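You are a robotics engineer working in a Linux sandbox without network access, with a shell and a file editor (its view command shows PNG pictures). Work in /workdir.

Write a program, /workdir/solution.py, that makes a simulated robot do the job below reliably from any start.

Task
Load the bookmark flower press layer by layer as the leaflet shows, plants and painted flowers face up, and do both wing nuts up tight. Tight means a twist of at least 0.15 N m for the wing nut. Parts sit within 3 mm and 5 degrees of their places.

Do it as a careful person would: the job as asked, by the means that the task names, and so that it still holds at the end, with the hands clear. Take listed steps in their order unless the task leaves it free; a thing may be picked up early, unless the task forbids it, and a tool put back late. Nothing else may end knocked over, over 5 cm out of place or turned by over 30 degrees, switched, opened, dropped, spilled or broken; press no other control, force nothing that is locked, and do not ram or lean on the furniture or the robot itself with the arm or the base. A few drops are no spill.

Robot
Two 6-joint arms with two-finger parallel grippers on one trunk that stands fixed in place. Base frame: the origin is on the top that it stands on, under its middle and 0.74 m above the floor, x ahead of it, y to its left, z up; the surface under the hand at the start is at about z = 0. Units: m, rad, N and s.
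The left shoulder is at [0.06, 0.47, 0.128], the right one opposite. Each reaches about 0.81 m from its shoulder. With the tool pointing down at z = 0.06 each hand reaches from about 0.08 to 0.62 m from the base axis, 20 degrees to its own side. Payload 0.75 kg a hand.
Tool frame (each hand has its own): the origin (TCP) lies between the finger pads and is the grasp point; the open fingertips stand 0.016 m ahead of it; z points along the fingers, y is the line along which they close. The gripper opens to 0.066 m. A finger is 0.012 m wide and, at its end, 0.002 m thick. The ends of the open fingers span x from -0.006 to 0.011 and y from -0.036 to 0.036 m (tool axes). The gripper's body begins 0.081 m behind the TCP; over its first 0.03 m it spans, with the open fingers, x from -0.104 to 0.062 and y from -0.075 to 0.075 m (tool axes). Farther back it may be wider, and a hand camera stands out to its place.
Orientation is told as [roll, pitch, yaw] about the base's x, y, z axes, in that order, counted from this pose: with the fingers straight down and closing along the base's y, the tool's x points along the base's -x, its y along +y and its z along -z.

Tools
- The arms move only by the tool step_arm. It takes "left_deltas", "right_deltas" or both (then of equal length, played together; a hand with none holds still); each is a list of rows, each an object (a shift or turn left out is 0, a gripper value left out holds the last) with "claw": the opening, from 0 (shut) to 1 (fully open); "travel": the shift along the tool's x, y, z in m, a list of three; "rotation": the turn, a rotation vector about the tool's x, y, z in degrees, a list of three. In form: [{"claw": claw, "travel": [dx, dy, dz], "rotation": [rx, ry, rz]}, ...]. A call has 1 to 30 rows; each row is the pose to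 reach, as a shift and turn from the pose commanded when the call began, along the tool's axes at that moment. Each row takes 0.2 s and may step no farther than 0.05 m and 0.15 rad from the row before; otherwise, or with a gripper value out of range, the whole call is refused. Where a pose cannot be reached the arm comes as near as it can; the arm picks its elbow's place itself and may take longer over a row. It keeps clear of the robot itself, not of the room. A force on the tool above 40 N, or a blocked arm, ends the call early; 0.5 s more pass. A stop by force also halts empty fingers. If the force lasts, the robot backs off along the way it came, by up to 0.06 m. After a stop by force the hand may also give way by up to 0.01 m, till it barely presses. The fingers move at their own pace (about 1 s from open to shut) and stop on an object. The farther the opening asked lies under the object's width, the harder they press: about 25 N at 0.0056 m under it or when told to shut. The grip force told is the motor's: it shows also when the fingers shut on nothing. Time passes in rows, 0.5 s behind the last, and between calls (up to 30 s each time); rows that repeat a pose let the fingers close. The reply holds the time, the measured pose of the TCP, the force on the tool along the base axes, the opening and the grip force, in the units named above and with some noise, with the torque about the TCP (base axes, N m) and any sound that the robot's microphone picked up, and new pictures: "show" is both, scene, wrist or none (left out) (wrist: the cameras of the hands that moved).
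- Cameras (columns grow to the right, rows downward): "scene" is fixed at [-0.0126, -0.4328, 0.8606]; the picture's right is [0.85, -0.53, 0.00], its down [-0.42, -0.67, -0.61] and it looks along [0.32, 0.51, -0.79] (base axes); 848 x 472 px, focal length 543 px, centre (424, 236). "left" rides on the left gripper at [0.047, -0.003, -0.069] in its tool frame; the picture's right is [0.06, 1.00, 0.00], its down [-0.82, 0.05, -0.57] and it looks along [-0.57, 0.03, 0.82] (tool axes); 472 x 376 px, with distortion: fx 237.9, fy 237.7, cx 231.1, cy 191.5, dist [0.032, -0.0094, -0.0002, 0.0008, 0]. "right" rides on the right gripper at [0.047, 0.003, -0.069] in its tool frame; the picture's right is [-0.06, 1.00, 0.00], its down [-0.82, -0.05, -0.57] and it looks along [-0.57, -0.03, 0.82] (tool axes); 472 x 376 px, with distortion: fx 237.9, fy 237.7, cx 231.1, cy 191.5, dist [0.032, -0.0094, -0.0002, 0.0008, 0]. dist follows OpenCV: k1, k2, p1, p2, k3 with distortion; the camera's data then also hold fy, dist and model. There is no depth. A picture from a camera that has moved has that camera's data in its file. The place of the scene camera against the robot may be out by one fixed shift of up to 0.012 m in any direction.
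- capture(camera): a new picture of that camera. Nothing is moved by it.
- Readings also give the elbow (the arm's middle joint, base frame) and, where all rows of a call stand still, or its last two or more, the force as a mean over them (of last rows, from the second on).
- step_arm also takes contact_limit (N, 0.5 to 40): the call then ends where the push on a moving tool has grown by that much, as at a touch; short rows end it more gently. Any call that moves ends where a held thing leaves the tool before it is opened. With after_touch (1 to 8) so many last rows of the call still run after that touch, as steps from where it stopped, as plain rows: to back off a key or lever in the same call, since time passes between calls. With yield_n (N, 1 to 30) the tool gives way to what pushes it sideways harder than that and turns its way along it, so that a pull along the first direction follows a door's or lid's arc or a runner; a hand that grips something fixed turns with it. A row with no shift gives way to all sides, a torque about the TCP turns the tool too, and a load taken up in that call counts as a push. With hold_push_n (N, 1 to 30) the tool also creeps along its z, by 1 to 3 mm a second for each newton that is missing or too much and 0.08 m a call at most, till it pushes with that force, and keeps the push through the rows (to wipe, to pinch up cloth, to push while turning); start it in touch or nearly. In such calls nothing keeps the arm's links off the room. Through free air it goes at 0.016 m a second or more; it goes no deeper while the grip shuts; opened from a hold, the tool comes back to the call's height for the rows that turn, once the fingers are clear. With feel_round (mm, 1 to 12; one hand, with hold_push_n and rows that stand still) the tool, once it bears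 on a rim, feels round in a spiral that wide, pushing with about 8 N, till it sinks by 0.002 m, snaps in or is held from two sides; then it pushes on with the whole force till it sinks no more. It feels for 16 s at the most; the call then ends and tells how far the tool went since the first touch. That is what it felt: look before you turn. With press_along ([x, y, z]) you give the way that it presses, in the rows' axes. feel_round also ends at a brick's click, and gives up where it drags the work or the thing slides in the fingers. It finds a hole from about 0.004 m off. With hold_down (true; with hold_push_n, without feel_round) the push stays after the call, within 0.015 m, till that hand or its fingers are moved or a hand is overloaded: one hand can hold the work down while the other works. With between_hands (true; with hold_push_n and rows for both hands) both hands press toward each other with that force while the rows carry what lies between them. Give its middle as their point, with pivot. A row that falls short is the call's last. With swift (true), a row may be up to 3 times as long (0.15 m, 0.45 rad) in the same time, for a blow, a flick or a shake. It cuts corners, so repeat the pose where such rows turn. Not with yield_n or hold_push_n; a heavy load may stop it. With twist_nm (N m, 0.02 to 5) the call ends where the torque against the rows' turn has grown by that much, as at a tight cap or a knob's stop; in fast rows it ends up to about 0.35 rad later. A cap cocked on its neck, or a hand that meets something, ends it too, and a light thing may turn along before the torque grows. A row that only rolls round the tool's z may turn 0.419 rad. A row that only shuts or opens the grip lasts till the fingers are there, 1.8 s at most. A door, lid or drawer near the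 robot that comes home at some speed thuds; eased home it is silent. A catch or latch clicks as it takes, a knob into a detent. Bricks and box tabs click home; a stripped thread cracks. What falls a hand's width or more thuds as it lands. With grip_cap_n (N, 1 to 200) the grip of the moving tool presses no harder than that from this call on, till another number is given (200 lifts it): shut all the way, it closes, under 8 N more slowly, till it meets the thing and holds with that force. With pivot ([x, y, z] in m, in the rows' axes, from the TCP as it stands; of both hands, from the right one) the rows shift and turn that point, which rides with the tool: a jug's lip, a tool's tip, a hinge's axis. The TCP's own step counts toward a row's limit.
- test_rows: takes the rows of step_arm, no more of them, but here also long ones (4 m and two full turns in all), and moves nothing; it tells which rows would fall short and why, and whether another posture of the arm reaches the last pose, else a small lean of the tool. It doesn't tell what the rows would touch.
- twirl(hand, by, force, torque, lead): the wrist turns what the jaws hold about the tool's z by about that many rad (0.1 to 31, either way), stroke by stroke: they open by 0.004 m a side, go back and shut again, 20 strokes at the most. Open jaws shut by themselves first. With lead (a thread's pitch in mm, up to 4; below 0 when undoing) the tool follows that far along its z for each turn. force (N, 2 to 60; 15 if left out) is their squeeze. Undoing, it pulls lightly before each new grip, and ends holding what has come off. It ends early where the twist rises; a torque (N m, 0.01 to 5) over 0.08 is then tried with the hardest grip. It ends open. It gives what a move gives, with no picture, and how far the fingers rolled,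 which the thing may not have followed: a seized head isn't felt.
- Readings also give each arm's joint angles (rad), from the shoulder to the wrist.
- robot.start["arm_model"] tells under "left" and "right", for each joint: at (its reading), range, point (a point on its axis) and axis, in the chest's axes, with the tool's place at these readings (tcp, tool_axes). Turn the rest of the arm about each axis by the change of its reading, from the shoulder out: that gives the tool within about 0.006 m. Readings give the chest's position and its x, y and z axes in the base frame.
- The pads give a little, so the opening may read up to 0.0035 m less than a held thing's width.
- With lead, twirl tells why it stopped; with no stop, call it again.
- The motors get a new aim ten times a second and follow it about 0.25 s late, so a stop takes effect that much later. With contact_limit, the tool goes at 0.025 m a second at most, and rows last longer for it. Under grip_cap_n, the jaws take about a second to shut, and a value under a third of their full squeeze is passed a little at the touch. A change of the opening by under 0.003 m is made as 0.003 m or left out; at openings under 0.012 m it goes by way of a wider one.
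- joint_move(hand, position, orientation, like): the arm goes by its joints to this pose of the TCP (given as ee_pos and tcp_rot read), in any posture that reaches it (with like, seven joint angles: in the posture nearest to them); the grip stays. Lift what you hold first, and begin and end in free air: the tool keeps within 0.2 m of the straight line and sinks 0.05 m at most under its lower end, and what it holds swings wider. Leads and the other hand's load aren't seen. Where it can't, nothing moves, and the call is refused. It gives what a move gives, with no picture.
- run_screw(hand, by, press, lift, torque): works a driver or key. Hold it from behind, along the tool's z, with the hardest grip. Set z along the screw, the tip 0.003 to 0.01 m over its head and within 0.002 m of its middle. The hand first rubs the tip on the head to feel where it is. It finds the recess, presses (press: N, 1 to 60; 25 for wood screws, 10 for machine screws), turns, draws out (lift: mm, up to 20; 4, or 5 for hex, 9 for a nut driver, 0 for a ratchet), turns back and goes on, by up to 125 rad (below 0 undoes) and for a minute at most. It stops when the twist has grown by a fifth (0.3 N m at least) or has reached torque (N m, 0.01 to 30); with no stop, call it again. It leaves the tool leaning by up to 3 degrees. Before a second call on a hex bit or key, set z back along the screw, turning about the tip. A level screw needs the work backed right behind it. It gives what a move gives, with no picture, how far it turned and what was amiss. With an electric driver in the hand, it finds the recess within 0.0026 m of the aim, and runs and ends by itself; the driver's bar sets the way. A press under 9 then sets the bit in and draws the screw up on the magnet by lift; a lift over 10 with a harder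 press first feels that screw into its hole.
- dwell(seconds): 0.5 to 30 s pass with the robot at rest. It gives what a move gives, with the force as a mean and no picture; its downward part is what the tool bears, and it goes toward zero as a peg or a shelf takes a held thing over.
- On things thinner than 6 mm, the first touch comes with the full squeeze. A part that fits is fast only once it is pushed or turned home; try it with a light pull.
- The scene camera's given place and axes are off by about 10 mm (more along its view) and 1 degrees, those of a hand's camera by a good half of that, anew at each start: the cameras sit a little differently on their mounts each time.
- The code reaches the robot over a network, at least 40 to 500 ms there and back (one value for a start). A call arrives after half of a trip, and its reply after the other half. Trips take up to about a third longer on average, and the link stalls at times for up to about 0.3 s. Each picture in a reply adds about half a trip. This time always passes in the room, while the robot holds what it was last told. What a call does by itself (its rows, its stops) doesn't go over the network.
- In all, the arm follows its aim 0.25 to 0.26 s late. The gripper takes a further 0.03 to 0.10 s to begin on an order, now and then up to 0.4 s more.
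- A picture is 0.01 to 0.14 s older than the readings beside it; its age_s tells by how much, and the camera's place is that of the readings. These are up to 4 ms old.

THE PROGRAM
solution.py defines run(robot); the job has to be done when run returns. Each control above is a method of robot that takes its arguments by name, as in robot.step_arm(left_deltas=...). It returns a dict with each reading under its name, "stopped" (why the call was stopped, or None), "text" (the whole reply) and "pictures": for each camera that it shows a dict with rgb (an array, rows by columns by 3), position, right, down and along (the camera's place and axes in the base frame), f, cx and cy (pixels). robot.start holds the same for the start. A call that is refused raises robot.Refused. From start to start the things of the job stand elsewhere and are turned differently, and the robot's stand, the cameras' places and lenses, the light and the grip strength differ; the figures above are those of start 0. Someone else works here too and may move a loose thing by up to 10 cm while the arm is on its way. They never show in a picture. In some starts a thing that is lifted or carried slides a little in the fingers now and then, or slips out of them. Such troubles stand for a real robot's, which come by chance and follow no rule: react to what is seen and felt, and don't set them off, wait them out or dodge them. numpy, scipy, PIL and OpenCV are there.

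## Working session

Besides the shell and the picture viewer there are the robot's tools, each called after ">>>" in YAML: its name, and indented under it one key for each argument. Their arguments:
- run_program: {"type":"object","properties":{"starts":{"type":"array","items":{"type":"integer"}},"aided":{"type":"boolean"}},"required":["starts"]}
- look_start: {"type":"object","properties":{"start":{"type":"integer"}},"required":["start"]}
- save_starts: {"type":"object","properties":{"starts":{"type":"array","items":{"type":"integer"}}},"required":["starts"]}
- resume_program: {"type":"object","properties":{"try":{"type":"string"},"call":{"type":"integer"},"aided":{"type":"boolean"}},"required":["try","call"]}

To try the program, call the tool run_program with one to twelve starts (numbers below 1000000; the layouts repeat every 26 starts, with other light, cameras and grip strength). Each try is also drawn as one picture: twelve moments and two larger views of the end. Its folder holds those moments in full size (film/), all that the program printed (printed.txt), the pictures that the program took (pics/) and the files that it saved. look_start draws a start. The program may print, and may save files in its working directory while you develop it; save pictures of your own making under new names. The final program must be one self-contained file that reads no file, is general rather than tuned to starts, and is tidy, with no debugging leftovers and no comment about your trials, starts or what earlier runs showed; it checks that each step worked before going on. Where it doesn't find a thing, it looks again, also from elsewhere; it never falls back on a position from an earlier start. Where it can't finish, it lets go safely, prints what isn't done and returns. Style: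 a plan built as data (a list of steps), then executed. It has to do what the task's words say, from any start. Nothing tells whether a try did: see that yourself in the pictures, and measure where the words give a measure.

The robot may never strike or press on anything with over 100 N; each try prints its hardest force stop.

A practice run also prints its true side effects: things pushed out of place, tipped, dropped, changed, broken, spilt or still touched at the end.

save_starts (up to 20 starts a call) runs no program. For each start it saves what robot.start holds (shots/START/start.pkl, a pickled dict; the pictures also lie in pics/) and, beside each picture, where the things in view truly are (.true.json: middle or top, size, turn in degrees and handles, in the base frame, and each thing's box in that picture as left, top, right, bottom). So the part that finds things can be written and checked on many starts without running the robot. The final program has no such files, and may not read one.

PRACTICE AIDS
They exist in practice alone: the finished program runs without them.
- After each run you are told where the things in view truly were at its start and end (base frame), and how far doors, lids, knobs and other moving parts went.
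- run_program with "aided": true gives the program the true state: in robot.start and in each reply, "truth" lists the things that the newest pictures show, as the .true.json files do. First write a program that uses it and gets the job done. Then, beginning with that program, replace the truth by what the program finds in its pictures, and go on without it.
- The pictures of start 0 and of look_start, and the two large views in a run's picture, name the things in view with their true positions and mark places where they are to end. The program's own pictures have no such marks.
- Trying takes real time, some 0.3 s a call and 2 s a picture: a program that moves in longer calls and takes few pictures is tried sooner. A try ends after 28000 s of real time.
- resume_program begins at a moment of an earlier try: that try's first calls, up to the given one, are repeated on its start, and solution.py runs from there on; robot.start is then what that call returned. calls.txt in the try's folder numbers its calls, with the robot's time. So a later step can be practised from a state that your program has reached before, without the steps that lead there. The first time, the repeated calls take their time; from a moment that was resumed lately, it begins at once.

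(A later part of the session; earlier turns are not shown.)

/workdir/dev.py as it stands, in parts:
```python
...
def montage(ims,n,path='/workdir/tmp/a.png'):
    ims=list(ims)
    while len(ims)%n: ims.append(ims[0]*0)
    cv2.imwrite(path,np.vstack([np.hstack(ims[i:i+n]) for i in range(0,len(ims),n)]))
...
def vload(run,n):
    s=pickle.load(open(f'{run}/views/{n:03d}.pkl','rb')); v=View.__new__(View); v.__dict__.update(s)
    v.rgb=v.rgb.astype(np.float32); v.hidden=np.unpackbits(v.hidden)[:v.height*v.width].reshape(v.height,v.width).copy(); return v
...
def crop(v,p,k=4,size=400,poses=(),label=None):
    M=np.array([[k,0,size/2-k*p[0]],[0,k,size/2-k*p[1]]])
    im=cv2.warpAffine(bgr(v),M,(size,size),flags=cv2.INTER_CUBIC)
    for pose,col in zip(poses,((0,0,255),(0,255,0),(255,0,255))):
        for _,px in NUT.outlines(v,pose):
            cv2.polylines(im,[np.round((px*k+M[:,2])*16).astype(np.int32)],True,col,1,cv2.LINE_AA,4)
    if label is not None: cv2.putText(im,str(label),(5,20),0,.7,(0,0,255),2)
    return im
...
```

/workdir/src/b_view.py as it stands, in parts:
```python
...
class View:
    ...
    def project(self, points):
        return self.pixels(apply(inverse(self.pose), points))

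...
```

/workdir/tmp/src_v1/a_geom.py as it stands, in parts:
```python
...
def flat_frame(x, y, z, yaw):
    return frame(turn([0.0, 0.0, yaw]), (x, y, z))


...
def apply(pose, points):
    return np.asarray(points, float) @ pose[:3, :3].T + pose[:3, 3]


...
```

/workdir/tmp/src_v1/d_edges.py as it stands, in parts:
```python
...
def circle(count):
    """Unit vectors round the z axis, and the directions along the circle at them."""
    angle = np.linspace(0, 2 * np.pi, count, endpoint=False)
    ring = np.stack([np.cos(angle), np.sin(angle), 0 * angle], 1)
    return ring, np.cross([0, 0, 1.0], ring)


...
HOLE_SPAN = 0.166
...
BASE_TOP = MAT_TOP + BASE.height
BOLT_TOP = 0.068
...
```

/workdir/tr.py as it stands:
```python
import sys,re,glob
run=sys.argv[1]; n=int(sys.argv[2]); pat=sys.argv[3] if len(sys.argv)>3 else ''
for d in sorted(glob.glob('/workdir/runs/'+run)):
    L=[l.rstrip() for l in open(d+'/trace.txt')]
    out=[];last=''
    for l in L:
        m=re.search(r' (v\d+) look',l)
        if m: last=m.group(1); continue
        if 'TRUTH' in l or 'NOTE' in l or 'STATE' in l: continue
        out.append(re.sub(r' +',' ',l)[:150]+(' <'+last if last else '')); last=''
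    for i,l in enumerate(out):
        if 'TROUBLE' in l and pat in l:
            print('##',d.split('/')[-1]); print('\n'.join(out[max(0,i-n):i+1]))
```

View /workdir/tmp/a.png

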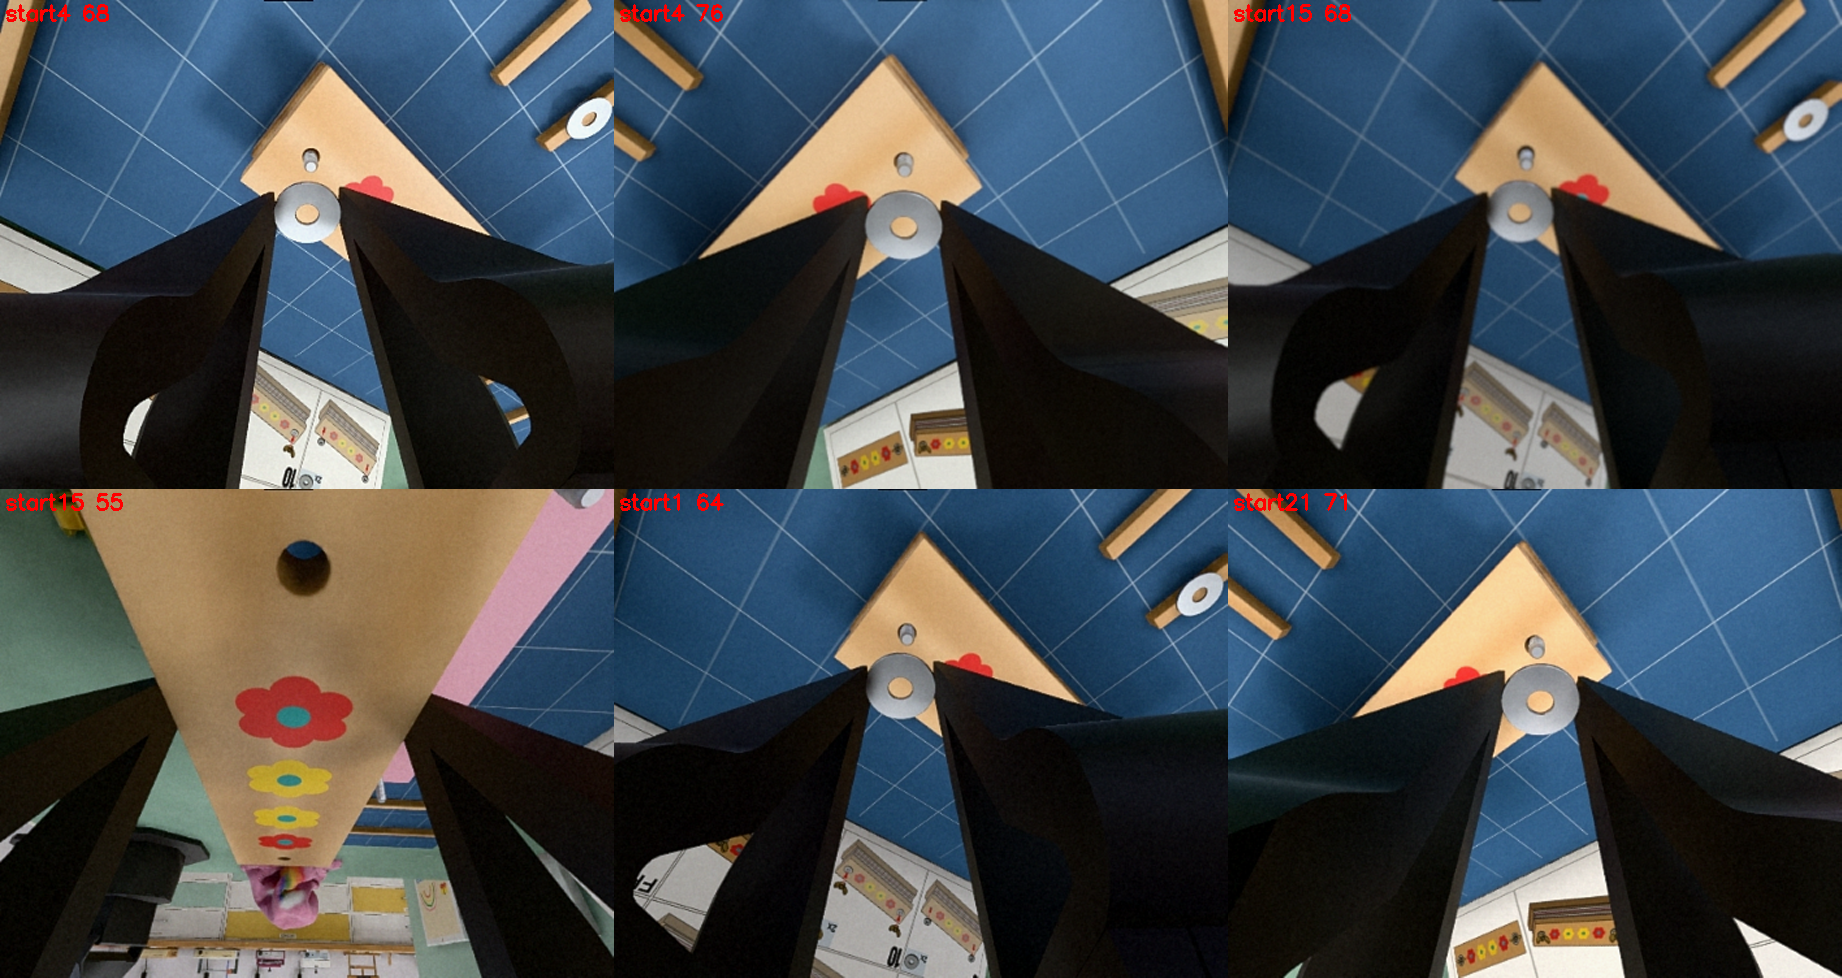

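```bash
cd /workdir; sed -n 255,267p runs/021_start10/trace.txt | cut -c1-170; sed -n 287,300p runs/021_start10/trace.txt | cut -c1-170; grep -E "^c23[4-9]|^c240" runs/021_start10/joints.txt; python - <<'EOF'
from dev import *
r='runs/021_start10'
press=flat_frame(-.0159,.0022,BASE_TOP,np.radians(90.07))
tip=apply(press,[-HOLE_SPAN/2,0,BOLT_TOP-BASE_TOP])
ims=[]
for n in (71,75,76,77,78,79):
    v=vload(r,n); p=v.project(tip); k=8
    im=crop(v,p,k,600,label=n)
    for z,rad,col in ((0,.0021,(0,0,255)),(-.0009,.003,(0,255,0)),(-.01,.003,(0,255,0))):
        q=(v.project(tip+[0,0,z]+rad*circle(30)[0])-p)*k+300
        for a in q: cv2.circle(im,tuple(np.round(a).astype(int)),1,col,-1)
    ims.append(im)
montage(ims,3)
EOF
```

```text
c214 t0 v69 look right n 871 surprise [-0.2 -0.   0.4 -0.8 -2.   0.5] odd 4 tool [-15.2 -43.5  89.2]
c214 t0 held [-0.  -0.   0.1 -0.6  1.2  0.3] 1.00
c217 t0 v70 look right n 889 surprise [-0.185  0.123 -0.458 -0.607  0.071  0.045] odd 4 tool [-15.9 -44.   82.4]
c217 t0 held [ 0.  -0.  -0.  -1.2 -0.6  0.2] 1.00
c217 t0 entry [-0.9 -0.9 -4.1 -1.1 -1.  -7.8] pitch -0.24 [-3.2 -5.1  0.2]
c218 t353 lower [-1.3 -0.8  4.6 -9.   5.8  0.6] [11.5 13.4 -1.8]
c219 t354 lower [-0.3 -0.   0.4 -5.4 -0.5  1.3] [-0.3  0.7  3.1]
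c221 t357 v71 look right n 1532 surprise [-0.029 -0.162  0.444  0.136  0.328 -0.169] odd 4 tool [-16.  -43.6 106.5]
c221 t357 in place? [-0.751  0.066  0.001 -0.372  0.067  0.   ] 0.92 ('top board', np.False_)
c221 t357 press [-16.1   2.4] 0.91 [-15.7   2.1] 89.99 0.94 [0.1 0.1 1.8]
c221 t357    TRUTH painted top board [0.359, -0.013, 0.052] -90.0 0 
c221 t357    TRUTH press base [0.359, -0.013, 0.038] -90.0 0 
c221 t357 STATE 7 saved at call 221
c240 t387 TROUBLE the right arm stopped: stopped in row 5 (right hand): the held thing left the tool; the commanded pose is now the measured one
c240 t387    TRUTH corrugated card [0.358, -0.011, 0.025] -90.0 0 
c240 t387    TRUTH pansy sheet [0.359, -0.011, 0.029] -90.0 0 
c240 t387    TRUTH pink blotter [0.359, -0.013, 0.044] -90.0 0 
c240 t387    TRUTH corrugated card [0.36, -0.011, 0.036] -90.0 0 
c240 t387    TRUTH fern sheet [0.36, -0.012, 0.04] -90.0 0 
c240 t387    TRUTH pink blotter [0.359, -0.013, 0.033] -91.0 0 
c240 t387    TRUTH painted top board [0.359, -0.012, 0.052] -90.0 0 
c240 t387    TRUTH washer [0.26, 0.01, 0.018] -90.0 0 
c240 t387    TRUTH washer [0.357, -0.093, 0.068] 39.0 88 
c240 t387    TRUTH wing nut [0.218, 0.067, 0.014] -175.0 90 
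c240 t387    TRUTH wing nut [0.276, -0.08, 0.014] -151.0 90 
c240 t387    TRUTH press base [0.359, -0.012, 0.038] -90.0 0 
c240 t387    TRUTH blue project board [0.375, -0.015, 0.008] -90.0 0 
c234 r n2 daim   -0.8    8.2  -11.4    2.3    1.6   -7.0 | dq    0.0    9.5   -0.4   -0.6    0.1    2.1 | lag   -4.2   -1.8  -20.3    3.8    3.9  -10.4 | sag   -0.0  -15.8  -13.7    3.2    4.1   -1.0 | gap 18.6 F [-6.6 -9.3  0.5]
c235 r n2 daim    4.2    0.7   -1.9   -0.6    0.1   -7.7 | dq   -0.5    6.1   -9.9    1.0    1.0  -12.7 | lag    0.5   -7.3  -12.3    2.1    3.1   -5.4 | sag   -0.0  -15.2  -13.7    3.2    4.1   -1.0 | gap 18.6 F [ -9.5 -11.1  -1.5]
c236 r n2 daim   -0.5  -24.7   12.9    1.0    1.0   10.3 | dq    0.4   -0.5    1.8   -0.5    6.2    8.1 | lag   -0.4  -31.6   -1.2    3.7   -2.1   -3.3 | sag   -0.0  -16.4  -11.8    3.2    4.1   -1.1 | gap 18.6 F [10.1 12.5 -0.8]
c238 r n5 daim    0.4   45.3   -8.9   -0.5    6.2    0.3 | dq    0.7   12.3   -0.6    2.1    2.2    2.1 | lag   -0.7    1.4   -9.6    1.0    1.9   -5.0 | sag   -0.0  -16.4  -10.1    3.2    4.1   -3.0 | gap 18.6 F [-2.3 -3.4  5.7]
c239 r n5 daim    0.7    4.8   -0.6    2.1    2.2    2.1 | dq   -0.7    4.7   -7.2    1.7    7.3   -1.4 | lag    0.7    1.4   -2.9    1.5   -3.2   -1.6 | sag   -0.0  -14.1  -10.1    3.2    4.1   -3.0 | gap 18.6 F [-7.5 -9.8  6.7]
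c240 r n5 daim   -0.7    7.9   -7.2    1.7    7.3   -1.4 | dq   -1.2   18.0  -10.1    1.6   10.0   -0.1 | lag    1.1   -8.8   -0.0    1.5   -6.0   -2.9 | sag   -0.0  -12.7  -10.1    3.2    4.1   -3.0 | gap 6.6 F [-3.8 -4.2 -0.8]
```

View /workdir/tmp/a.png

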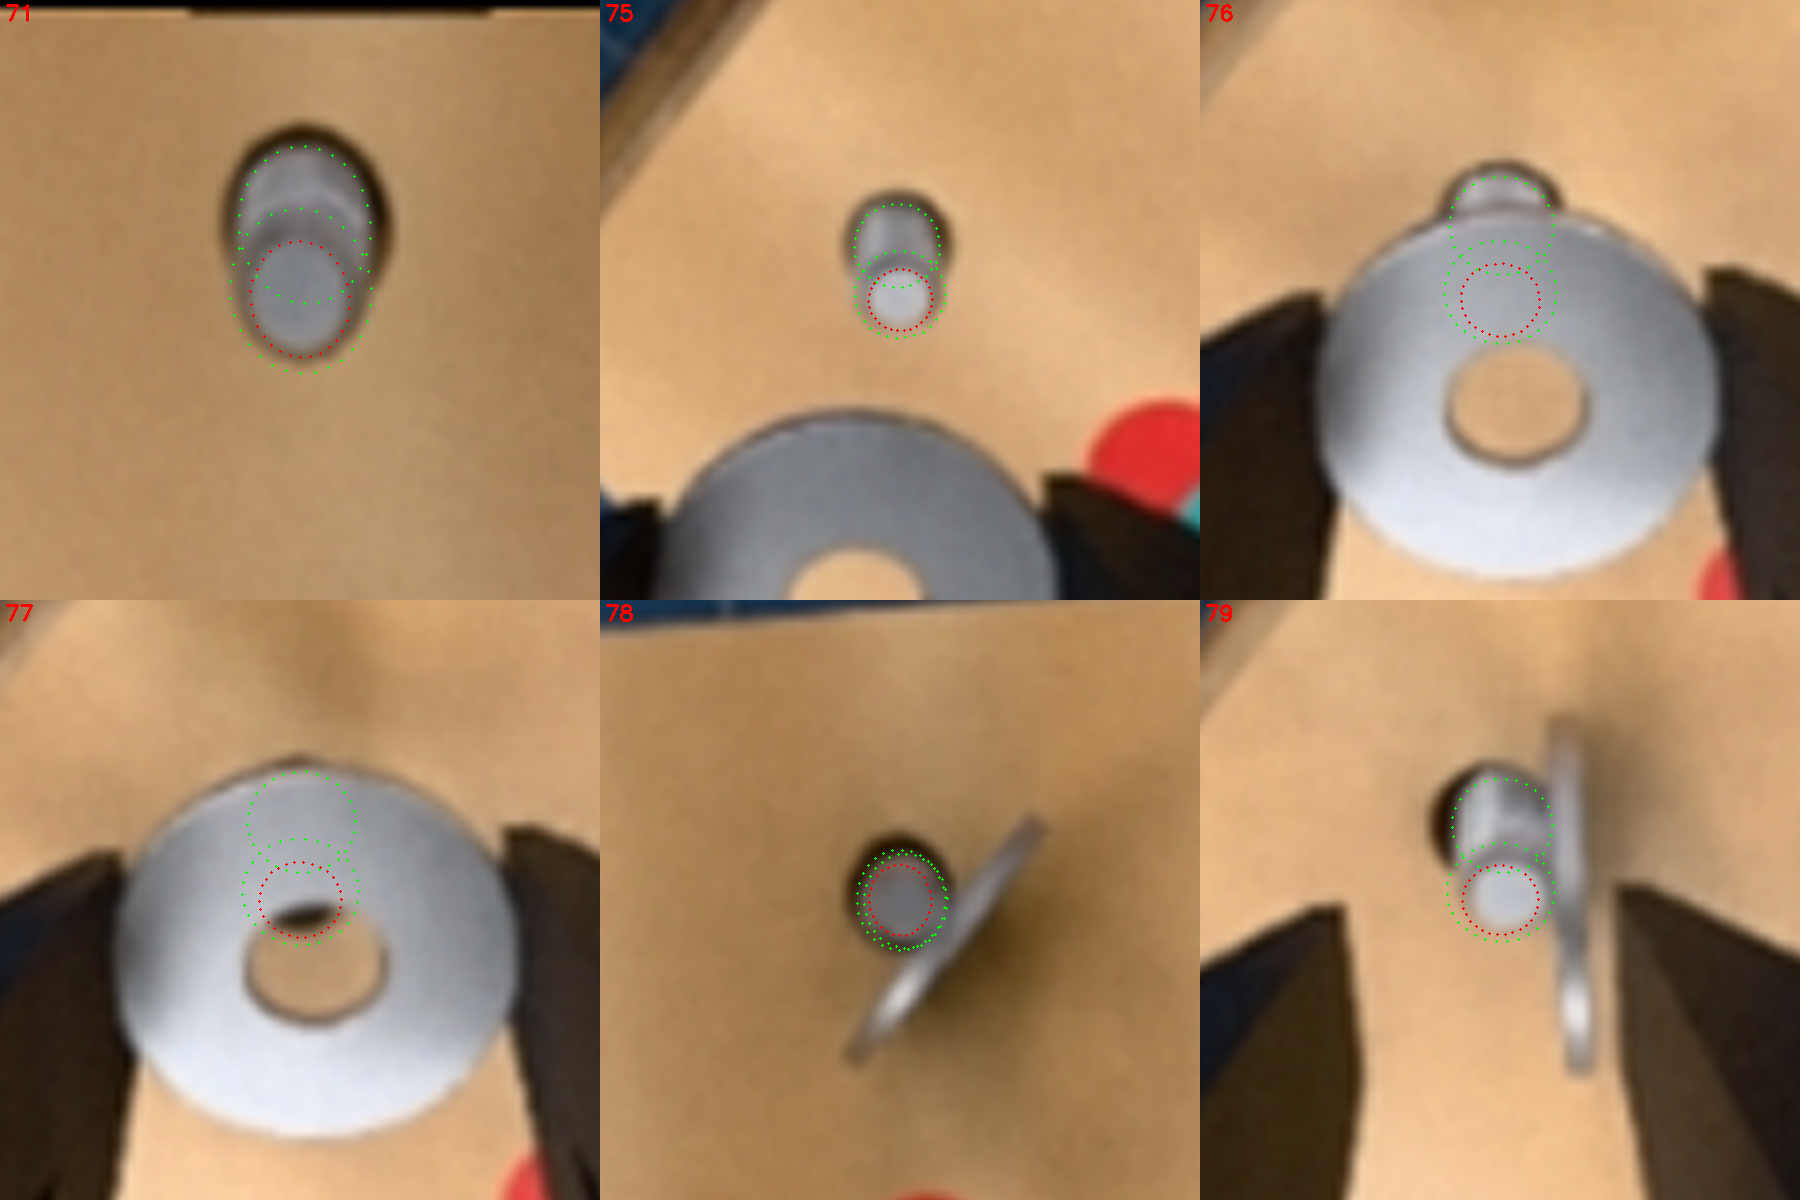

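```bash
cd /workdir; for d in runs/021_* runs/020_*; do awk -v d=$d '/STEP/{w=($0~/washer/)} w&&/entry|pushed home|in place|lower/{ $1="";$2=""; gsub(/ +/," "); printf "%s |", substr($0,1,62)} w&&/STATE/{print ""}' $d/trace.txt | sed "s/^/${d:5} /" | cut -c1-330; done
```

```text
021_start1  entry [-0.8 -0.5 -5.3] pitch -0.03 [-6.8 -9.6 -0.5] | in place? [-0.686 -0.517 -0. ] 0.83 True | in place? [-0.686 -0.517 -0. ] 0.83 True |
021_start1  entry [-0. -0.1 -6.2] pitch -0.03 [-6.3 6.5 3.4] | in place? [-0.137 -0.269 -0. ] 0.85 True | in place? [-0.137 -0.269 -0. ] 0.85 True |
021_start10  in place? [ 0.759 -0.392 0. ] 0.19 True | pushed home [0.2 0.6 2.9 4.4 2.3 5.9] [-0.2 0.7 5. ] | in place? [ 0. -0.9 -0. ] 0.25 True | in place? [ 1. -0.7 0. ] 0.29 True | pushed home [-0.5 -0.4 3. -0.5 0.5 2. ] [0.1 0.6 4.3] | in place? [0.7 1. 0. ] 0.35 True | in place? [ 0.321 0.415 -0. ] 1.00 True | in place? [ 
021_start10  in place? [-0.029 0.156 0. ] 0.21 True | pushed home [-0. 0.1 1.9 -0.1 1.2 -0.4] [ 0.9 -1. 4.9] | in place? [-0.243 0.493 -0. ] 0.25 True | in place? [-0.061 0.024 0. ] 0.21 True | pushed home [ 0.3 -0.8 1.7 1.7 -0.5 1.2] [ 0.4 -1.1 4.5] | in place? [-0.546 0.392 -0. ] 0.21 True | in place? [-0.046 0.134 0. ] 0.22 T
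021_start12  entry [-0.8 -0.6 -5.6] pitch -0.02 [-6.1 -8.2 -0.9] | lower [-0.5 -0.1 0. -1.3 1.3 -5. ] [ -8.9 -11.1 -1.4] | in place? [-0.504 -0.105 -0. ] 0.78 True | in place? [-0.504 -0.105 -0. ] 0.78 True |
021_start12  entry [ 0.4 -0.2 -5.3] pitch -0.02 [ 1.9 -1.1 4.6] | lower [-0.1 0. -0.2 1.4 1.5 1. ] [ 3.5 -4.8 -2.4] | in place? [-0.077 0.053 -0. ] 0.71 True | in place? [-0.077 0.053 -0. ] 0.71 True |
021_start14  entry [ 0.5 -0. -5.6] pitch -0.01 [ 3.2 -4.8 4.4] | lower [ 0.3 0.2 -1.1 -1.5 -1.5 1.6] [ 11.4 -17.7 5.1] | in place? [-0.094 0.428 -0. ] 0.76 True | in place? [-0.094 0.428 -0. ] 0.76 True |
021_start14  entry [-0.2 0.1 -4.7] pitch -0.02 [-5.3 3.8 0. ] | lower [ 0.3 0.4 0.2 1.5 -1.3 -2.1] [-0.6 0.4 -1.8] | in place? [ 0.246 0.292 -0. ] 0.72 True | in place? [ 0.246 0.292 -0. ] 0.72 True |
021_start15  entry [ 0.3 -0. -5.8] pitch -0.00 [-3.1 -4. 1.7] | in place? [ 1.1 0. -0. ] 0.75 True | in place? [ 1.1 0. -0. ] 0.75 True |
021_start15  entry [-0.1 -0.1 -4.9] pitch -0.01 [-3.1 3.4 2. ] | lower [ 0.1 -0.2 -0.9 -2. -2.2 1.1] [ 6.7 -8.8 2.3] | in place? [-0.107 0.079 -0. ] 0.67 True | in place? [-0.107 0.079 -0. ] 0.67 True |
021_start17  entry [ 0.3 0.6 -3.1] pitch -0.38 [-4.9 -7.1 5.5] | lower [ 1. 1.1 1.9 2.1 -0.8 0. ] [ 8.7 10.7 2.1] | in place? [-0.39 -0.23 -0. ] 0.72 True | in place? [-0.39 -0.23 -0. ] 0.72 True |
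021_start17  entry [-0.6 0.7 -4.4] pitch -0.01 [-7.5 9.6 -0.7] | lower [-0.7 0.4 0.5 0. 2.8 2. ] [-6. 8.4 1.6] | in place? [-0.53 0.122 -0. ] 0.81 True | in place? [-0.53 0.122 -0. ] 0.81 True |
021_start2  entry [-0.4 0.2 -4.5] pitch -0.01 [-0.8 -2.5 2.3] | lower [-0.4 -0.3 -1.2 0. 0. 0.1] [0.6 1.6 4.7] | in place? [-0.483 -0.333 -0. ] 0.85 True | in place? [-0.483 -0.333 -0. ] 0.85 True |
021_start2  entry [-0.2 0.6 -4.2] pitch -0.03 [-5.2 9.4 0.8] | lower [ 0.3 0.1 1. -0. 0. -0.1] [-9.6 13.1 -2.4] | in place? [ 0.558 -0.194 -0. ] 0.93 True | in place? [ 0.558 -0.194 -0. ] 0.93 True |
021_start20  entry [ 1. 0.6 -3.4] pitch -0.01 [1.1 2.2 5.2] | lower [ 0.5 0.2 1.6 -1.4 1.4 0. ] [10. 13.3 1.9] | in place? [ 0.428 -0.072 -0. ] 0.78 True | in place? [ 0.428 -0.072 -0. ] 0.78 True |
021_start20  entry [ 0.6 -0.6 -3.7] pitch -0.02 [ 1.1 -0.5 5.6] | lower [0.1 0.4 0.6 2.1 0.7 0.1] [ 6. -7.3 2.5] | in place? [-0.147 0.343 -0. ] 0.72 True | in place? [-0.147 0.343 -0. ] 0.72 True |
021_start21  entry [ 0.3 0. -6.4] pitch -0.08 [-4.8 -6.8 4.3] | in place? [ 0.275 -0.588 -0. ] 0.76 True | in place? [ 0.275 -0.588 -0. ] 0.76 True |
021_start21  entry [-0.3 0.6 -3.8] pitch -0.01 [-5. 8.6 1.6] | lower [-0.4 0.5 0.5 0.8 0.7 1. ] [-7.8 10.3 -0.8] | in place? [-0.392 0.501 -0. ] 0.85 True | in place? [-0.392 0.501 -0. ] 0.85 True |
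021_start24  entry [-0.4 -0.3 -7. ] pitch -0.01 [-8. -9.1 -1.4] | in place? [-0.399 -0.403 -0. ] 0.76 True | in place? [-0.399 -0.403 -0. ] 0.76 True |
021_start24  entry [-0.4 0.6 -5.4] pitch -0.02 [-6. 6.9 -0.1] | in place? [-0.313 0.59 -0. ] 0.81 True | in place? [-0.313 0.59 -0. ] 0.81 True |
021_start3  entry [ 0. 0.4 -7.5] pitch -0.21 [-0.2 0.1 3.8] | in place? [ 0.024 -0.135 -0. ] 0.72 True | in place? [ 0.024 -0.135 -0. ] 0.72 True |
021_start3  entry [ 0.4 -0.3 -4.1] pitch -0.04 [ 1.2 -2.6 5.3] | lower [ 0.6 0.1 -1.6 0.7 -2.2 0.5] [ 11.1 -14.4 -0.8] | in place? [ 0.522 -0.135 -0. ] 0.78 True | in place? [ 0.522 -0.135 -0. ] 0.78 True |
021_start4  entry [-0.2 -0.2 -6. ] pitch -0.01 [-6.1 -9. -1.2] | lower [ 0.7 0.5 3.2 -0.7 -0.6 0.1] [-7.3 -9.7 -3.7] | in place? [ 0.608 0.676 -0. ] 0.71 True | in place? [ 0.608 0.676 -0. ] 0.71 True |
021_start4  entry [-0.1 -0.2 -5.5] pitch -0.00 [-5.7 7.7 1.1] | in place? [ 0.019 -0.469 -0. ] 0.79 True | in place? [ 0.019 -0.469 -0. ] 0.79 True |
020_start10  entry [ 0.5 0.4 -4.3] pitch 0.01 [-2.9 4.3 2.6] | lower [ 0.6 -0.6 13.6 -1.6 0.3 2.1] [0.6 0.1 4.9] | lower [ 0.9 -0.9 -0.4 -1.8 -1.2 3.7] [ 2.1 -1.8 3.9] | in place? [ 1.2 -1. 0. ] 0.82 True | in place? [ 1.2 -1. 0. ] 0.82 True | entry [-0.6 -0.4 -4.6] pitch -0.01 [-2. -4.2 3. ] | lower [-1. -0.9 12.1 -3.7 3.2 0.1]
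020_start12  entry [ 0. 0.2 -5.7] pitch 0.00 [-5.4 6.5 1.5] | lower [ 0.7 -0.6 13.1 -2. -0.9 -0. ] [ 2. -2.3 4.9] | lower [ 0. -0. 1.4 -3.2 -2.5 3.2] [ 1.1 -1.5 4.3] | in place? [ 0.667 -0.734 0. ] 0.90 True | in place? [ 0.667 -0.734 0. ] 0.90 True | entry [-0.6 -0.5 -7. ] pitch 0.01 [-6.1 -7.9 -0.1] | lower [-0.2 0.2 13. 4.6 -
020_start17  entry [-0.5 -0.1 -4.6] pitch -0.01 [-2. -3.7 3.2] | lower [ 0.3 0.8 13.1 3.3 -2.4 -3.1] [1.2 2.9 4.8] | lower [ 0.3 0.6 0.5 -0. -0. -1.1] [2.1 1.1 5.2] | in place? [ 0.8 0.9 -0. ] 0.92 True | in place? [ 0.8 0.9 -0. ] 0.92 True | entry [-0.3 0.1 -4.6] pitch 0.02 [-2.7 4.5 2. ] | lower [-0.4 0.5 13.9 0. -0.1 0.3] [ 1
020_start2  entry [-0.3 0.8 -5.9] pitch -0.01 [-7.4 12.3 -1.4] | lower [ 0.9 -0.2 12.4 -3.9 -3.3 2.1] [ 1.5 -1.5 5.1] | lower [ 1.4 -1.2 1. 0.1 -4.3 3.5] [ 1.5 -0.3 3.8] | in place? [ 1.1 -0.8 0. ] 0.94 True | in place? [ 1.1 -0.8 0. ] 0.94 True | entry [ 1.2 0.3 -10.6] pitch 0.02 [-7. -7.3 -0.9] | lower [ 0.4 0.2 10.9 3.7 -3.4 
020_start20  entry [-0.2 0.5 -4.5] pitch -0.00 [-3.9 4.1 2.2] | lower [ 0.1 -0.6 13.6 -3.4 -3.7 -1.6] [ 2.3 -1.3 4.5] | lower [ 0.1 -0.8 1.3 -5.3 -4.6 0.8] [ 1. -2.6 4.2] | in place? [ 0.414 -0.82 -0. ] 0.93 True | in place? [ 0.414 -0.82 -0. ] 0.93 True | entry [-0.1 -0.4 -7. ] pitch -0.02 [ -9.4 -14.5 -2.2] | lower [ 0.6 1.2 1
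020_start21  entry [-0.3 0.2 -4.1] pitch -0.00 [-3.7 5.1 2.2] | lower [ 0.3 -0.7 13.4 -4.4 -5.4 3.3] [ 1.1 -2.2 3.9] | lower [ 0.4 -1.2 1.4 -5.2 0.3 -1.7] [ 1. -1.4 4.4] | in place? [ 0.7 -1. 0. ] 0.96 True | in place? [ 0.7 -1. 0. ] 0.96 True | entry [-1.3 -1.2 -6.6] pitch -0.03 [-5.7 -7.9 0.5] | lower [-0.9 -0.5 10.7 -1.6 1.2 
020_start5  entry [-0.3 -0.5 -5.2] pitch 0.00 [-7.4 -8.5 1.2] | lower [ 0.3 0.4 14.7 1.5 -1.4 0.4] [1.3 1.1 5.7] | lower [ 0.2 -0.1 1. 3. -2.6 -1.1] [2. 2. 4.8] | in place? [ 0.413 0.326 -0. ] 0.82 True | in place? [ 0.413 0.326 -0. ] 0.82 True | entry [ 0. 0.1 -6.4] pitch -0.02 [-1.1 1.8 2.6] | lower [ 0.6 -0.8 13.1 1.2 -1.3 1.
020_start6  entry [ 0.2 0.8 -4.3] pitch 0.00 [0.5 0.3 3.8] | lower [ 0.4 0.5 11.4 -0.4 -0.4 -2.1] [1.2 0.9 4.6] | lower [-0.1 0.2 1.3 -0.7 -1. 0.4] [2. 1.8 4.2] | in place? [ 0.398 0.721 -0. ] 0.92 True | in place? [ 0.398 0.721 -0. ] 0.92 True | entry [-0.3 0.5 -8.3] pitch -0.14 [-10.2 13.7 -1.3] | lower [ 0.6 -0.5 11.4 -2.9 -2
020_start7  entry [-0.3 -0.2 -4. ] pitch -0.00 [-4. -3.5 1.1] | lower [ 0. 0.8 13. 2.1 -0.7 1.2] [0.2 1.2 4.8] | lower [ 0.7 0.6 0.9 0.9 0.8 -2.6] [1.2 1.3 4.3] | in place? [ 0.894 0.622 -0. ] 0.88 True | in place? [ 0.894 0.622 -0. ] 0.88 True | entry [-1.1 1. -6.4] pitch 0.02 [-7.6 11.3 -1.4] | lower [ 0.3 -0.4 12.9 -1.3 -1.5 
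020_start8  entry [ 1.4 -1.9 -8.3] pitch -0.00 [-1.9 3.8 3. ] | lower [ 1. -1.5 11.9 -7.9 -6.4 0.8] [ 4.1 -3.8 3.4] | lower [ 0.4 -1. 1.5 -4.7 -2.7 -2.8] [ 1.6 -1.9 4.6] | in place? [-0.144 -0.22 -0. ] 0.83 True | in place? [-0.144 -0.22 -0. ] 0.83 True | entry [-0.1 0.4 -5.4] pitch -0.09 [1.3 0.7 2.2] | lower [ 0.9 1.1 12.2 -1.
```

```bash
cd /workdir; python tr.py '021_start14' 9 "do not get down"; python tr.py '021_start12' 9 ""; python tr.py '021_start4' 7 "made out"; grep -n "v14[0-9] \|v15[0-9] " runs/021_start14/trace.txt | cut -c1-140
```

```text
## 021_start14
c407 t0 press [-17.1 -1.2] 0.85 [-17.4 -1.3] 88.68 0.98 [0.9 0.8 9.8] <v140
c407 t0 === STEP ('fasten', 'wing nut', 1)
c411 t932 noted [('wing nut', [-155.0, 8.0, 16.0])] <v141
c412 t936 noted [('wing nut', [-156.0, 7.0, 14.0])] <v142
c412 t936 nut [-155.7 7.5 14.4] axis [-0. 1. 0.] wings [-1. -0. 0.3] 0.89
c412 t936 plan 1.63 -1.5707963267948966 pinch 0.30
c413 t948 take nut left lean 15 moved [ 0.2 0.2 -0. -0.6 -1.4 10.9] grip [ 0.3 0. 10.6] 0.7737727376983405 <v143
c414 t950 settle 1 worst 0.78
c421 t960 settle 6 worst 8.84
c421 t960 TROUBLE the fingers do not get down round the part
## 021_start14
c428 t983 on bolt [-15.7 84.5 68.9] off [-0.3 2.8 2.7] -2 ['0.13', '0.07', '0.11'] <v146
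c429 t989 noted [] <v147
c430 t993 noted [('wing nut', [-156.0, 7.0, 14.0])] <v148
c431 t997 noted [('wing nut', [-156.0, 7.0, 14.0])] <v149
c431 t997 nut [-155.6 7.4 14.1] axis [-0.1 1. -0. ] wings [ 1. 0.1 -0.3] 0.88
c431 t997 plan 1.67 1.5707963267948966 pinch 0.30
c432 t1005 take nut left lean -15 moved [-0. -0.3 -0. 1. 4.5 -0.8] grip [ 6.1 -0. 11.1] 0.8166666666666665 <v150
c433 t1007 settle 1 worst 0.33
c440 t1017 settle 6 worst 9.45
c440 t1017 TROUBLE the fingers do not get down round the part
## 021_start12
c381 t773 noted [('wing nut', [-137.0, 107.0, 15.0])] <v143
c382 t777 noted [('wing nut', [-136.0, 104.0, 7.0])] <v144
c382 t777 nut [-137.4 107.4 14.8] axis [-0. -1. 0.] wings [-1. 0. -0.3] 0.88
c382 t777 plan 0.72 0 pinch 0.01
c383 t787 take nut left lean 30 moved [-0. -0.1 -0.1 18.1 -3. 1. ] grip [ 1.3 0. 11. ] 0.07500000000000007 <v145
c384 t788 settle 1 worst 0.91
c386 t791 settle 1 worst 0.79
c387 t793 gripped 0.0318 off [-6.4 -2.3 -0.5 -2.1 10.6 -2.5]
c388 t795 held [ -1.8 -3.4 3.6 -57.8 161.7 56. ] 0.20 <v146
c388 t795 TROUBLE the part in the fingers is not to be made out
465:c407 t0 v140 look right n 2055 surprise [-0.028  0.053  0.053 -0.632  0.286  0.875] odd 0 tool [-20.1 -78.  125.9]
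472:c411 t932 v141 look left n 1368 surprise [-0.4 -0.1  0.2  0.7  1.2  0.8] odd 1 tool [-149.6    2.3   65.1]
474:c412 t936 v142 look left n 1056 surprise [ 0.1  0.  -0.2 -0.9 -1.7 -1.2] odd 1 tool [-149.1    3.    65.5]
478:c413 t948 v143 look left n 924 surprise [ 0.089 -0.208  0.078 -0.174 -0.015  0.35 ] odd 0 tool [-155.8   21.2   55.6]
497:c426 t974 v144 look left n 2412 surprise [-0.2  0.3  0.1  1.1 -0.1 -0.3] odd 1 tool [-17.6  44.2 137.9]
500:c427 t980 v145 look left n 1814 surprise [-0.032 -0.165 -0.035 -0.385  0.055  0.414] odd 0 tool [-15.9  80.7 110. ]
501:c428 t983 v146 look left n 2165 surprise [ 0.   0.3 -0.3 -0.8 -1.   0.1] odd 2 tool [-15.   82.4 110.8]
503:c429 t989 v147 look left n 1844 surprise [-0.5 -0.   0.3 -1.1 -1.1  0.6] odd 3 tool [ -7.6  10.3 111.8]
505:c430 t993 v148 look left n 1379 surprise [0.3 0.4 0.  0.2 1.5 0.8] odd 2 tool [-149.5    1.3   64.1]
507:c431 t997 v149 look left n 1068 surprise [ 0.3 -0.4  0.1  0.8  0.  -0.9] odd 3 tool [-148.5    1.4   63.6]
511:c432 t1005 v150 look left n 1038 surprise [-0.1 -0.   0.2  1.8 -0.6 -0.8] odd 2 tool [-155.4   15.5   56.8]
531:c444 t1025 v151 look left n 2415 surprise [-0.1  0.3  0.  -0.5  1.3  0.2] odd 1 tool [-15.3  45.  137.6]
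534:c445 t1032 v152 look left n 1851 surprise [-0.017 -0.298 -0.119 -0.537 -0.778 -0.102] odd 1 tool [-15.8  80.5 110.5]
535:c446 t1035 v153 look left n 2131 surprise [ 0.2  0.4 -0.2 -0.1  0.1  1.2] odd 1 tool [-15.1  81.8 110.5]
537:c447 t1040 v154 look left n 1851 surprise [-0.52  -0.06   0.152  0.29   0.364 -0.682] odd 1 tool [ -7.9  10.3 112. ]
539:c448 t1044 v155 look left n 1346 surprise [ 0.184 -0.2    0.246  0.146  0.387 -0.784] odd 1 tool [-151.3    1.2   64.2]
541:c449 t1048 v156 look left n 1072 surprise [ 0.1 -0.1 -0.1  0.8 -1.1  1.5] odd 1 tool [-149.     1.6   65.2]
545:c450 t1058 v157 look left n 1030 surprise [-0.4 -0.1  0.  -0.8 -1.8 -0.6] odd 1 tool [-154.8   16.6   57.1]
550:c455 t1071 v158 look left n 743 surprise [-0.3  0.1 -0.4 -0.1 -0.8 -0.9] odd 2 tool [-155.5   18.1   49.8]
553:c456 t1077 v159 look left n 1055 surprise [ 0.2  0.2  0.1 -1.5 -1.5  0.6] odd 2 tool [-134.2  -97.9   56.1]
```

```bash
cd /workdir; grep -E "^c41[3-9]|^c42[01]|^c43[3-9]" runs/021_start14/joints.txt; grep -E "^c38[4-8]" runs/021_start12/joints.txt;  python - <<'EOF'
from dev import *
ims=[]
for r,n in (('021_start14',141),('021_start14',143),('021_start14',150),('021_start14',158),('021_start12',144),('021_start12',145),('021_start12',146)):
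    v=vload('runs/'+r,n); ims.append(crop(v,v.project(apply(v.tool,[0,0,0.03 if n not in(158,146) else 0.012])),2.2,480,label=r[9:]+' %d'%n))
ims.append(cv2.resize(cv2.imread('shots/14/pics/000_scene.png')[100:400,300:600],(480,480)))
montage(ims,4)
EOF
```

```text
c413 l n30 daim  -75.9  -33.4   90.2  222.2  -38.0 2444.5 | dq  -77.1  -31.9   88.8  220.4  -41.5 2451.1 | lag    2.6   -3.0   -1.0   -1.4   -1.3    0.8 | sag   -1.1  -15.9   -7.2   -0.2   -0.7    1.4 | gap 45.1 F [ 0.8 -1.7  5.4]
c414 l n2 daim   -3.7   27.1   -5.7   -0.1   -6.7   12.8 | dq    0.3   27.2    1.2    1.4   -2.7    4.9 | lag   -1.4   -3.1   -7.9   -2.9   -5.3    8.7 | sag   -1.1  -15.9   -6.7   -1.5    0.2    1.4 | gap 45.1 F [-2.1  2.9  3.5]
c415 l n5 daim    6.0   31.2   43.9   14.9  -89.2  -23.6 | dq    1.6   17.3   33.4    9.5  -81.8   -2.9 | lag    2.9   10.8    2.6    2.4  -12.8  -12.0 | sag   -1.1  -15.6   -6.7   -1.5    0.2    2.4 | gap 44.4 F [-1.3  5.6 20.1]
c416 l n2 daim   -4.0    9.0   -7.6    2.3    2.0   -2.6 | dq    0.0    0.2    0.1    0.1   -0.3   -0.1 | lag   -1.1   19.6   -5.1    4.6  -10.4  -14.4 | sag   -1.1  -11.6   -5.0   -0.7   -3.8    2.4 | gap 44.4 F [-4.9 10.8 22.5]
c417 l n2 daim    0.0    7.4    0.1    3.1   -3.8   -5.5 | dq   -0.0    0.1    1.3    0.9   -5.7   -1.1 | lag   -1.1   26.9   -6.2    6.8   -8.5  -18.8 | sag   -1.1  -11.6   -5.0   -0.7   -3.8    2.4 | gap 44.0 F [-8.4 17.3 26.4]
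c418 l n2 daim   -0.0    3.9    1.3    3.7    4.2   -6.1 | dq   -0.6    2.6   -4.2    2.0    6.9    2.1 | lag   -0.6   28.2   -0.7    8.5  -11.2  -27.1 | sag   -1.1  -11.6   -5.0   -0.7   -4.3    2.4 | gap 44.0 F [-10.3  20.7  24.6]
c419 l n2 daim   -0.6    5.1   -4.2   -9.3    6.9   -0.3 | dq   -0.8    0.4   -0.6    1.0    0.7   -3.5 | lag   -0.3   32.9   -4.4   -1.7   -5.0  -23.9 | sag   -1.1   -8.6   -5.0   -0.7   -4.3    2.4 | gap 44.0 F [-10.2  19.9  29.4]
c420 l n2 daim   -0.8    0.4   -0.6    1.0    0.7   -4.2 | dq   -0.2    0.4   -0.6    0.8    0.6   -2.6 | lag   -0.9   32.9   -4.4   -1.5   -4.9  -25.5 | sag   -1.1   -8.6   -5.0   -0.7   -4.3   -0.6 | gap 44.0 F [-9.4 19.2 30.5]
c421 l n2 daim   -0.2    0.4   -0.6    0.8    0.6   -3.9 | dq   -0.3    0.3   -0.1    0.2   -0.2   -0.4 | lag   -0.8   33.0   -4.9   -0.9   -4.1  -28.9 | sag   -1.1   -8.6   -5.0   -0.7   -4.3   -3.6 | gap 44.0 F [-10.9  19.6  30.1]
c433 l n2 daim   -3.7   27.4   -6.2    4.7   -8.9   -5.4 | dq    1.1   25.3   -0.1   -0.4   -8.6   -3.4 | lag   -2.4   -2.5   -8.3    7.4    0.5   -5.1 | sag   -1.3  -15.8   -8.4    0.4    2.9    0.9 | gap 44.8 F [-0.8  1.2  3.4]
c434 l n5 daim   -3.9   33.8   38.5   21.0  -78.4  -25.8 | dq   -6.9   23.4   25.1   26.4  -60.8  -24.7 | lag    0.6    7.9    5.1    2.0  -17.1   -6.3 | sag   -1.3  -15.4   -8.4    0.4    3.1    0.3 | gap 44.4 F [-1.9  3.9 19.9]
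c435 l n2 daim    0.1  -19.3   31.9   25.6  -48.7  -27.5 | dq   -2.3  -15.0   29.9   20.5  -47.3  -17.2 | lag    2.9    3.6    7.1    7.1  -18.4  -16.5 | sag    0.6  -11.4   -5.0    0.3   -0.9   -0.7 | gap 44.4 F [-0.8  2.7 18.2]
c436 l n2 daim   -2.3   15.7  -10.0    7.1   14.5  -10.0 | dq   -4.0   -0.7    2.2   13.7   -2.5  -11.6 | lag    4.7   20.0   -5.0    0.4   -1.4  -14.9 | sag    0.6  -11.4   -2.8    1.7   -3.9   -3.7 | gap 44.4 F [-5.4 11.7 21.4]
c437 l n2 daim   -4.0    6.8    2.2   12.7   -2.5  -18.0 | dq   -0.3    0.4   -0.1    1.1    0.2   -3.1 | lag    1.0   26.4   -2.7   12.1   -4.1  -29.8 | sag    0.6  -11.4   -2.8    0.7   -3.9   -5.9 | gap 44.4 F [-5.1 11.7 25.9]
c438 l n2 daim   -0.3    4.9   -0.1    6.1    0.2  -12.7 | dq   -2.9    1.0   -2.3    6.4    4.5  -17.2 | lag    3.6   30.3   -0.5   11.7   -8.4  -25.3 | sag    0.6  -11.4   -2.8    0.7   -3.9   -8.9 | gap 44.0 F [-8.9 18.3 27.9]
c439 l n2 daim   -2.9    1.6   -2.3    5.3    4.5   -4.1 | dq   -2.3    0.2   -0.0    7.7    0.5   -6.7 | lag    3.0   31.7   -2.8    9.3   -4.4  -22.7 | sag    0.6  -11.4   -2.8    3.4   -3.9  -11.9 | gap 44.0 F [-9.4 18.9 28.9]
c384 l n2 daim   -2.7   29.7  -22.0   -2.6    5.2    4.0 | dq    0.1   28.3    0.0    1.1   -2.1    8.4 | lag    0.4   -4.5  -17.1   -0.4    3.8    3.5 | sag    0.5  -17.0   -6.4    0.7    1.8    0.2 | gap 45.5 F [-5.4 16.4  0.5]
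c385 l n4 daim    6.2   22.6   34.6   -6.4  -52.2   12.6 | dq    2.7   25.8   14.6    0.5  -43.1    9.7 | lag    3.9   -7.7    2.8   -7.2   -5.3    6.5 | sag    0.5  -16.9   -6.4    0.7    1.8    0.0 | gap 45.5 F [ 3.  -3.5  4.7]
c386 l n2 daim   -8.7  -10.3   -0.5    7.9   -1.1    0.7 | dq   -0.6   -0.3    4.0   -0.3   -5.9    3.7 | lag   -4.2  -17.8   -1.7    1.0   -0.5    3.4 | sag    0.7  -18.0   -4.7    0.7    0.1    1.0 | gap 45.5 F [-1.2  1.9  0.2]
c387 l n3 daim    4.9   -0.3   -3.6   -0.3    1.4   -2.9 | dq   10.7    0.1   -0.3    7.4    1.8    1.9 | lag  -10.1  -18.1   -5.0   -6.7   -1.0   -1.4 | sag    0.7  -18.0   -5.3    0.7    0.8    0.5 | gap 31.8 F [  1.6 -12.3   1.3]
c388 l n6 daim   10.7  -44.5  -32.1    3.9   63.1  -13.3 | dq   -0.9  -31.5  -12.0   -0.4   47.3   -9.4 | lag    1.6  -31.1  -25.1   -2.3   14.9   -5.2 | sag    0.7  -18.0   -5.3    0.7    0.8    0.5 | gap 31.5 F [ 0.   0.7 -7.1]
```

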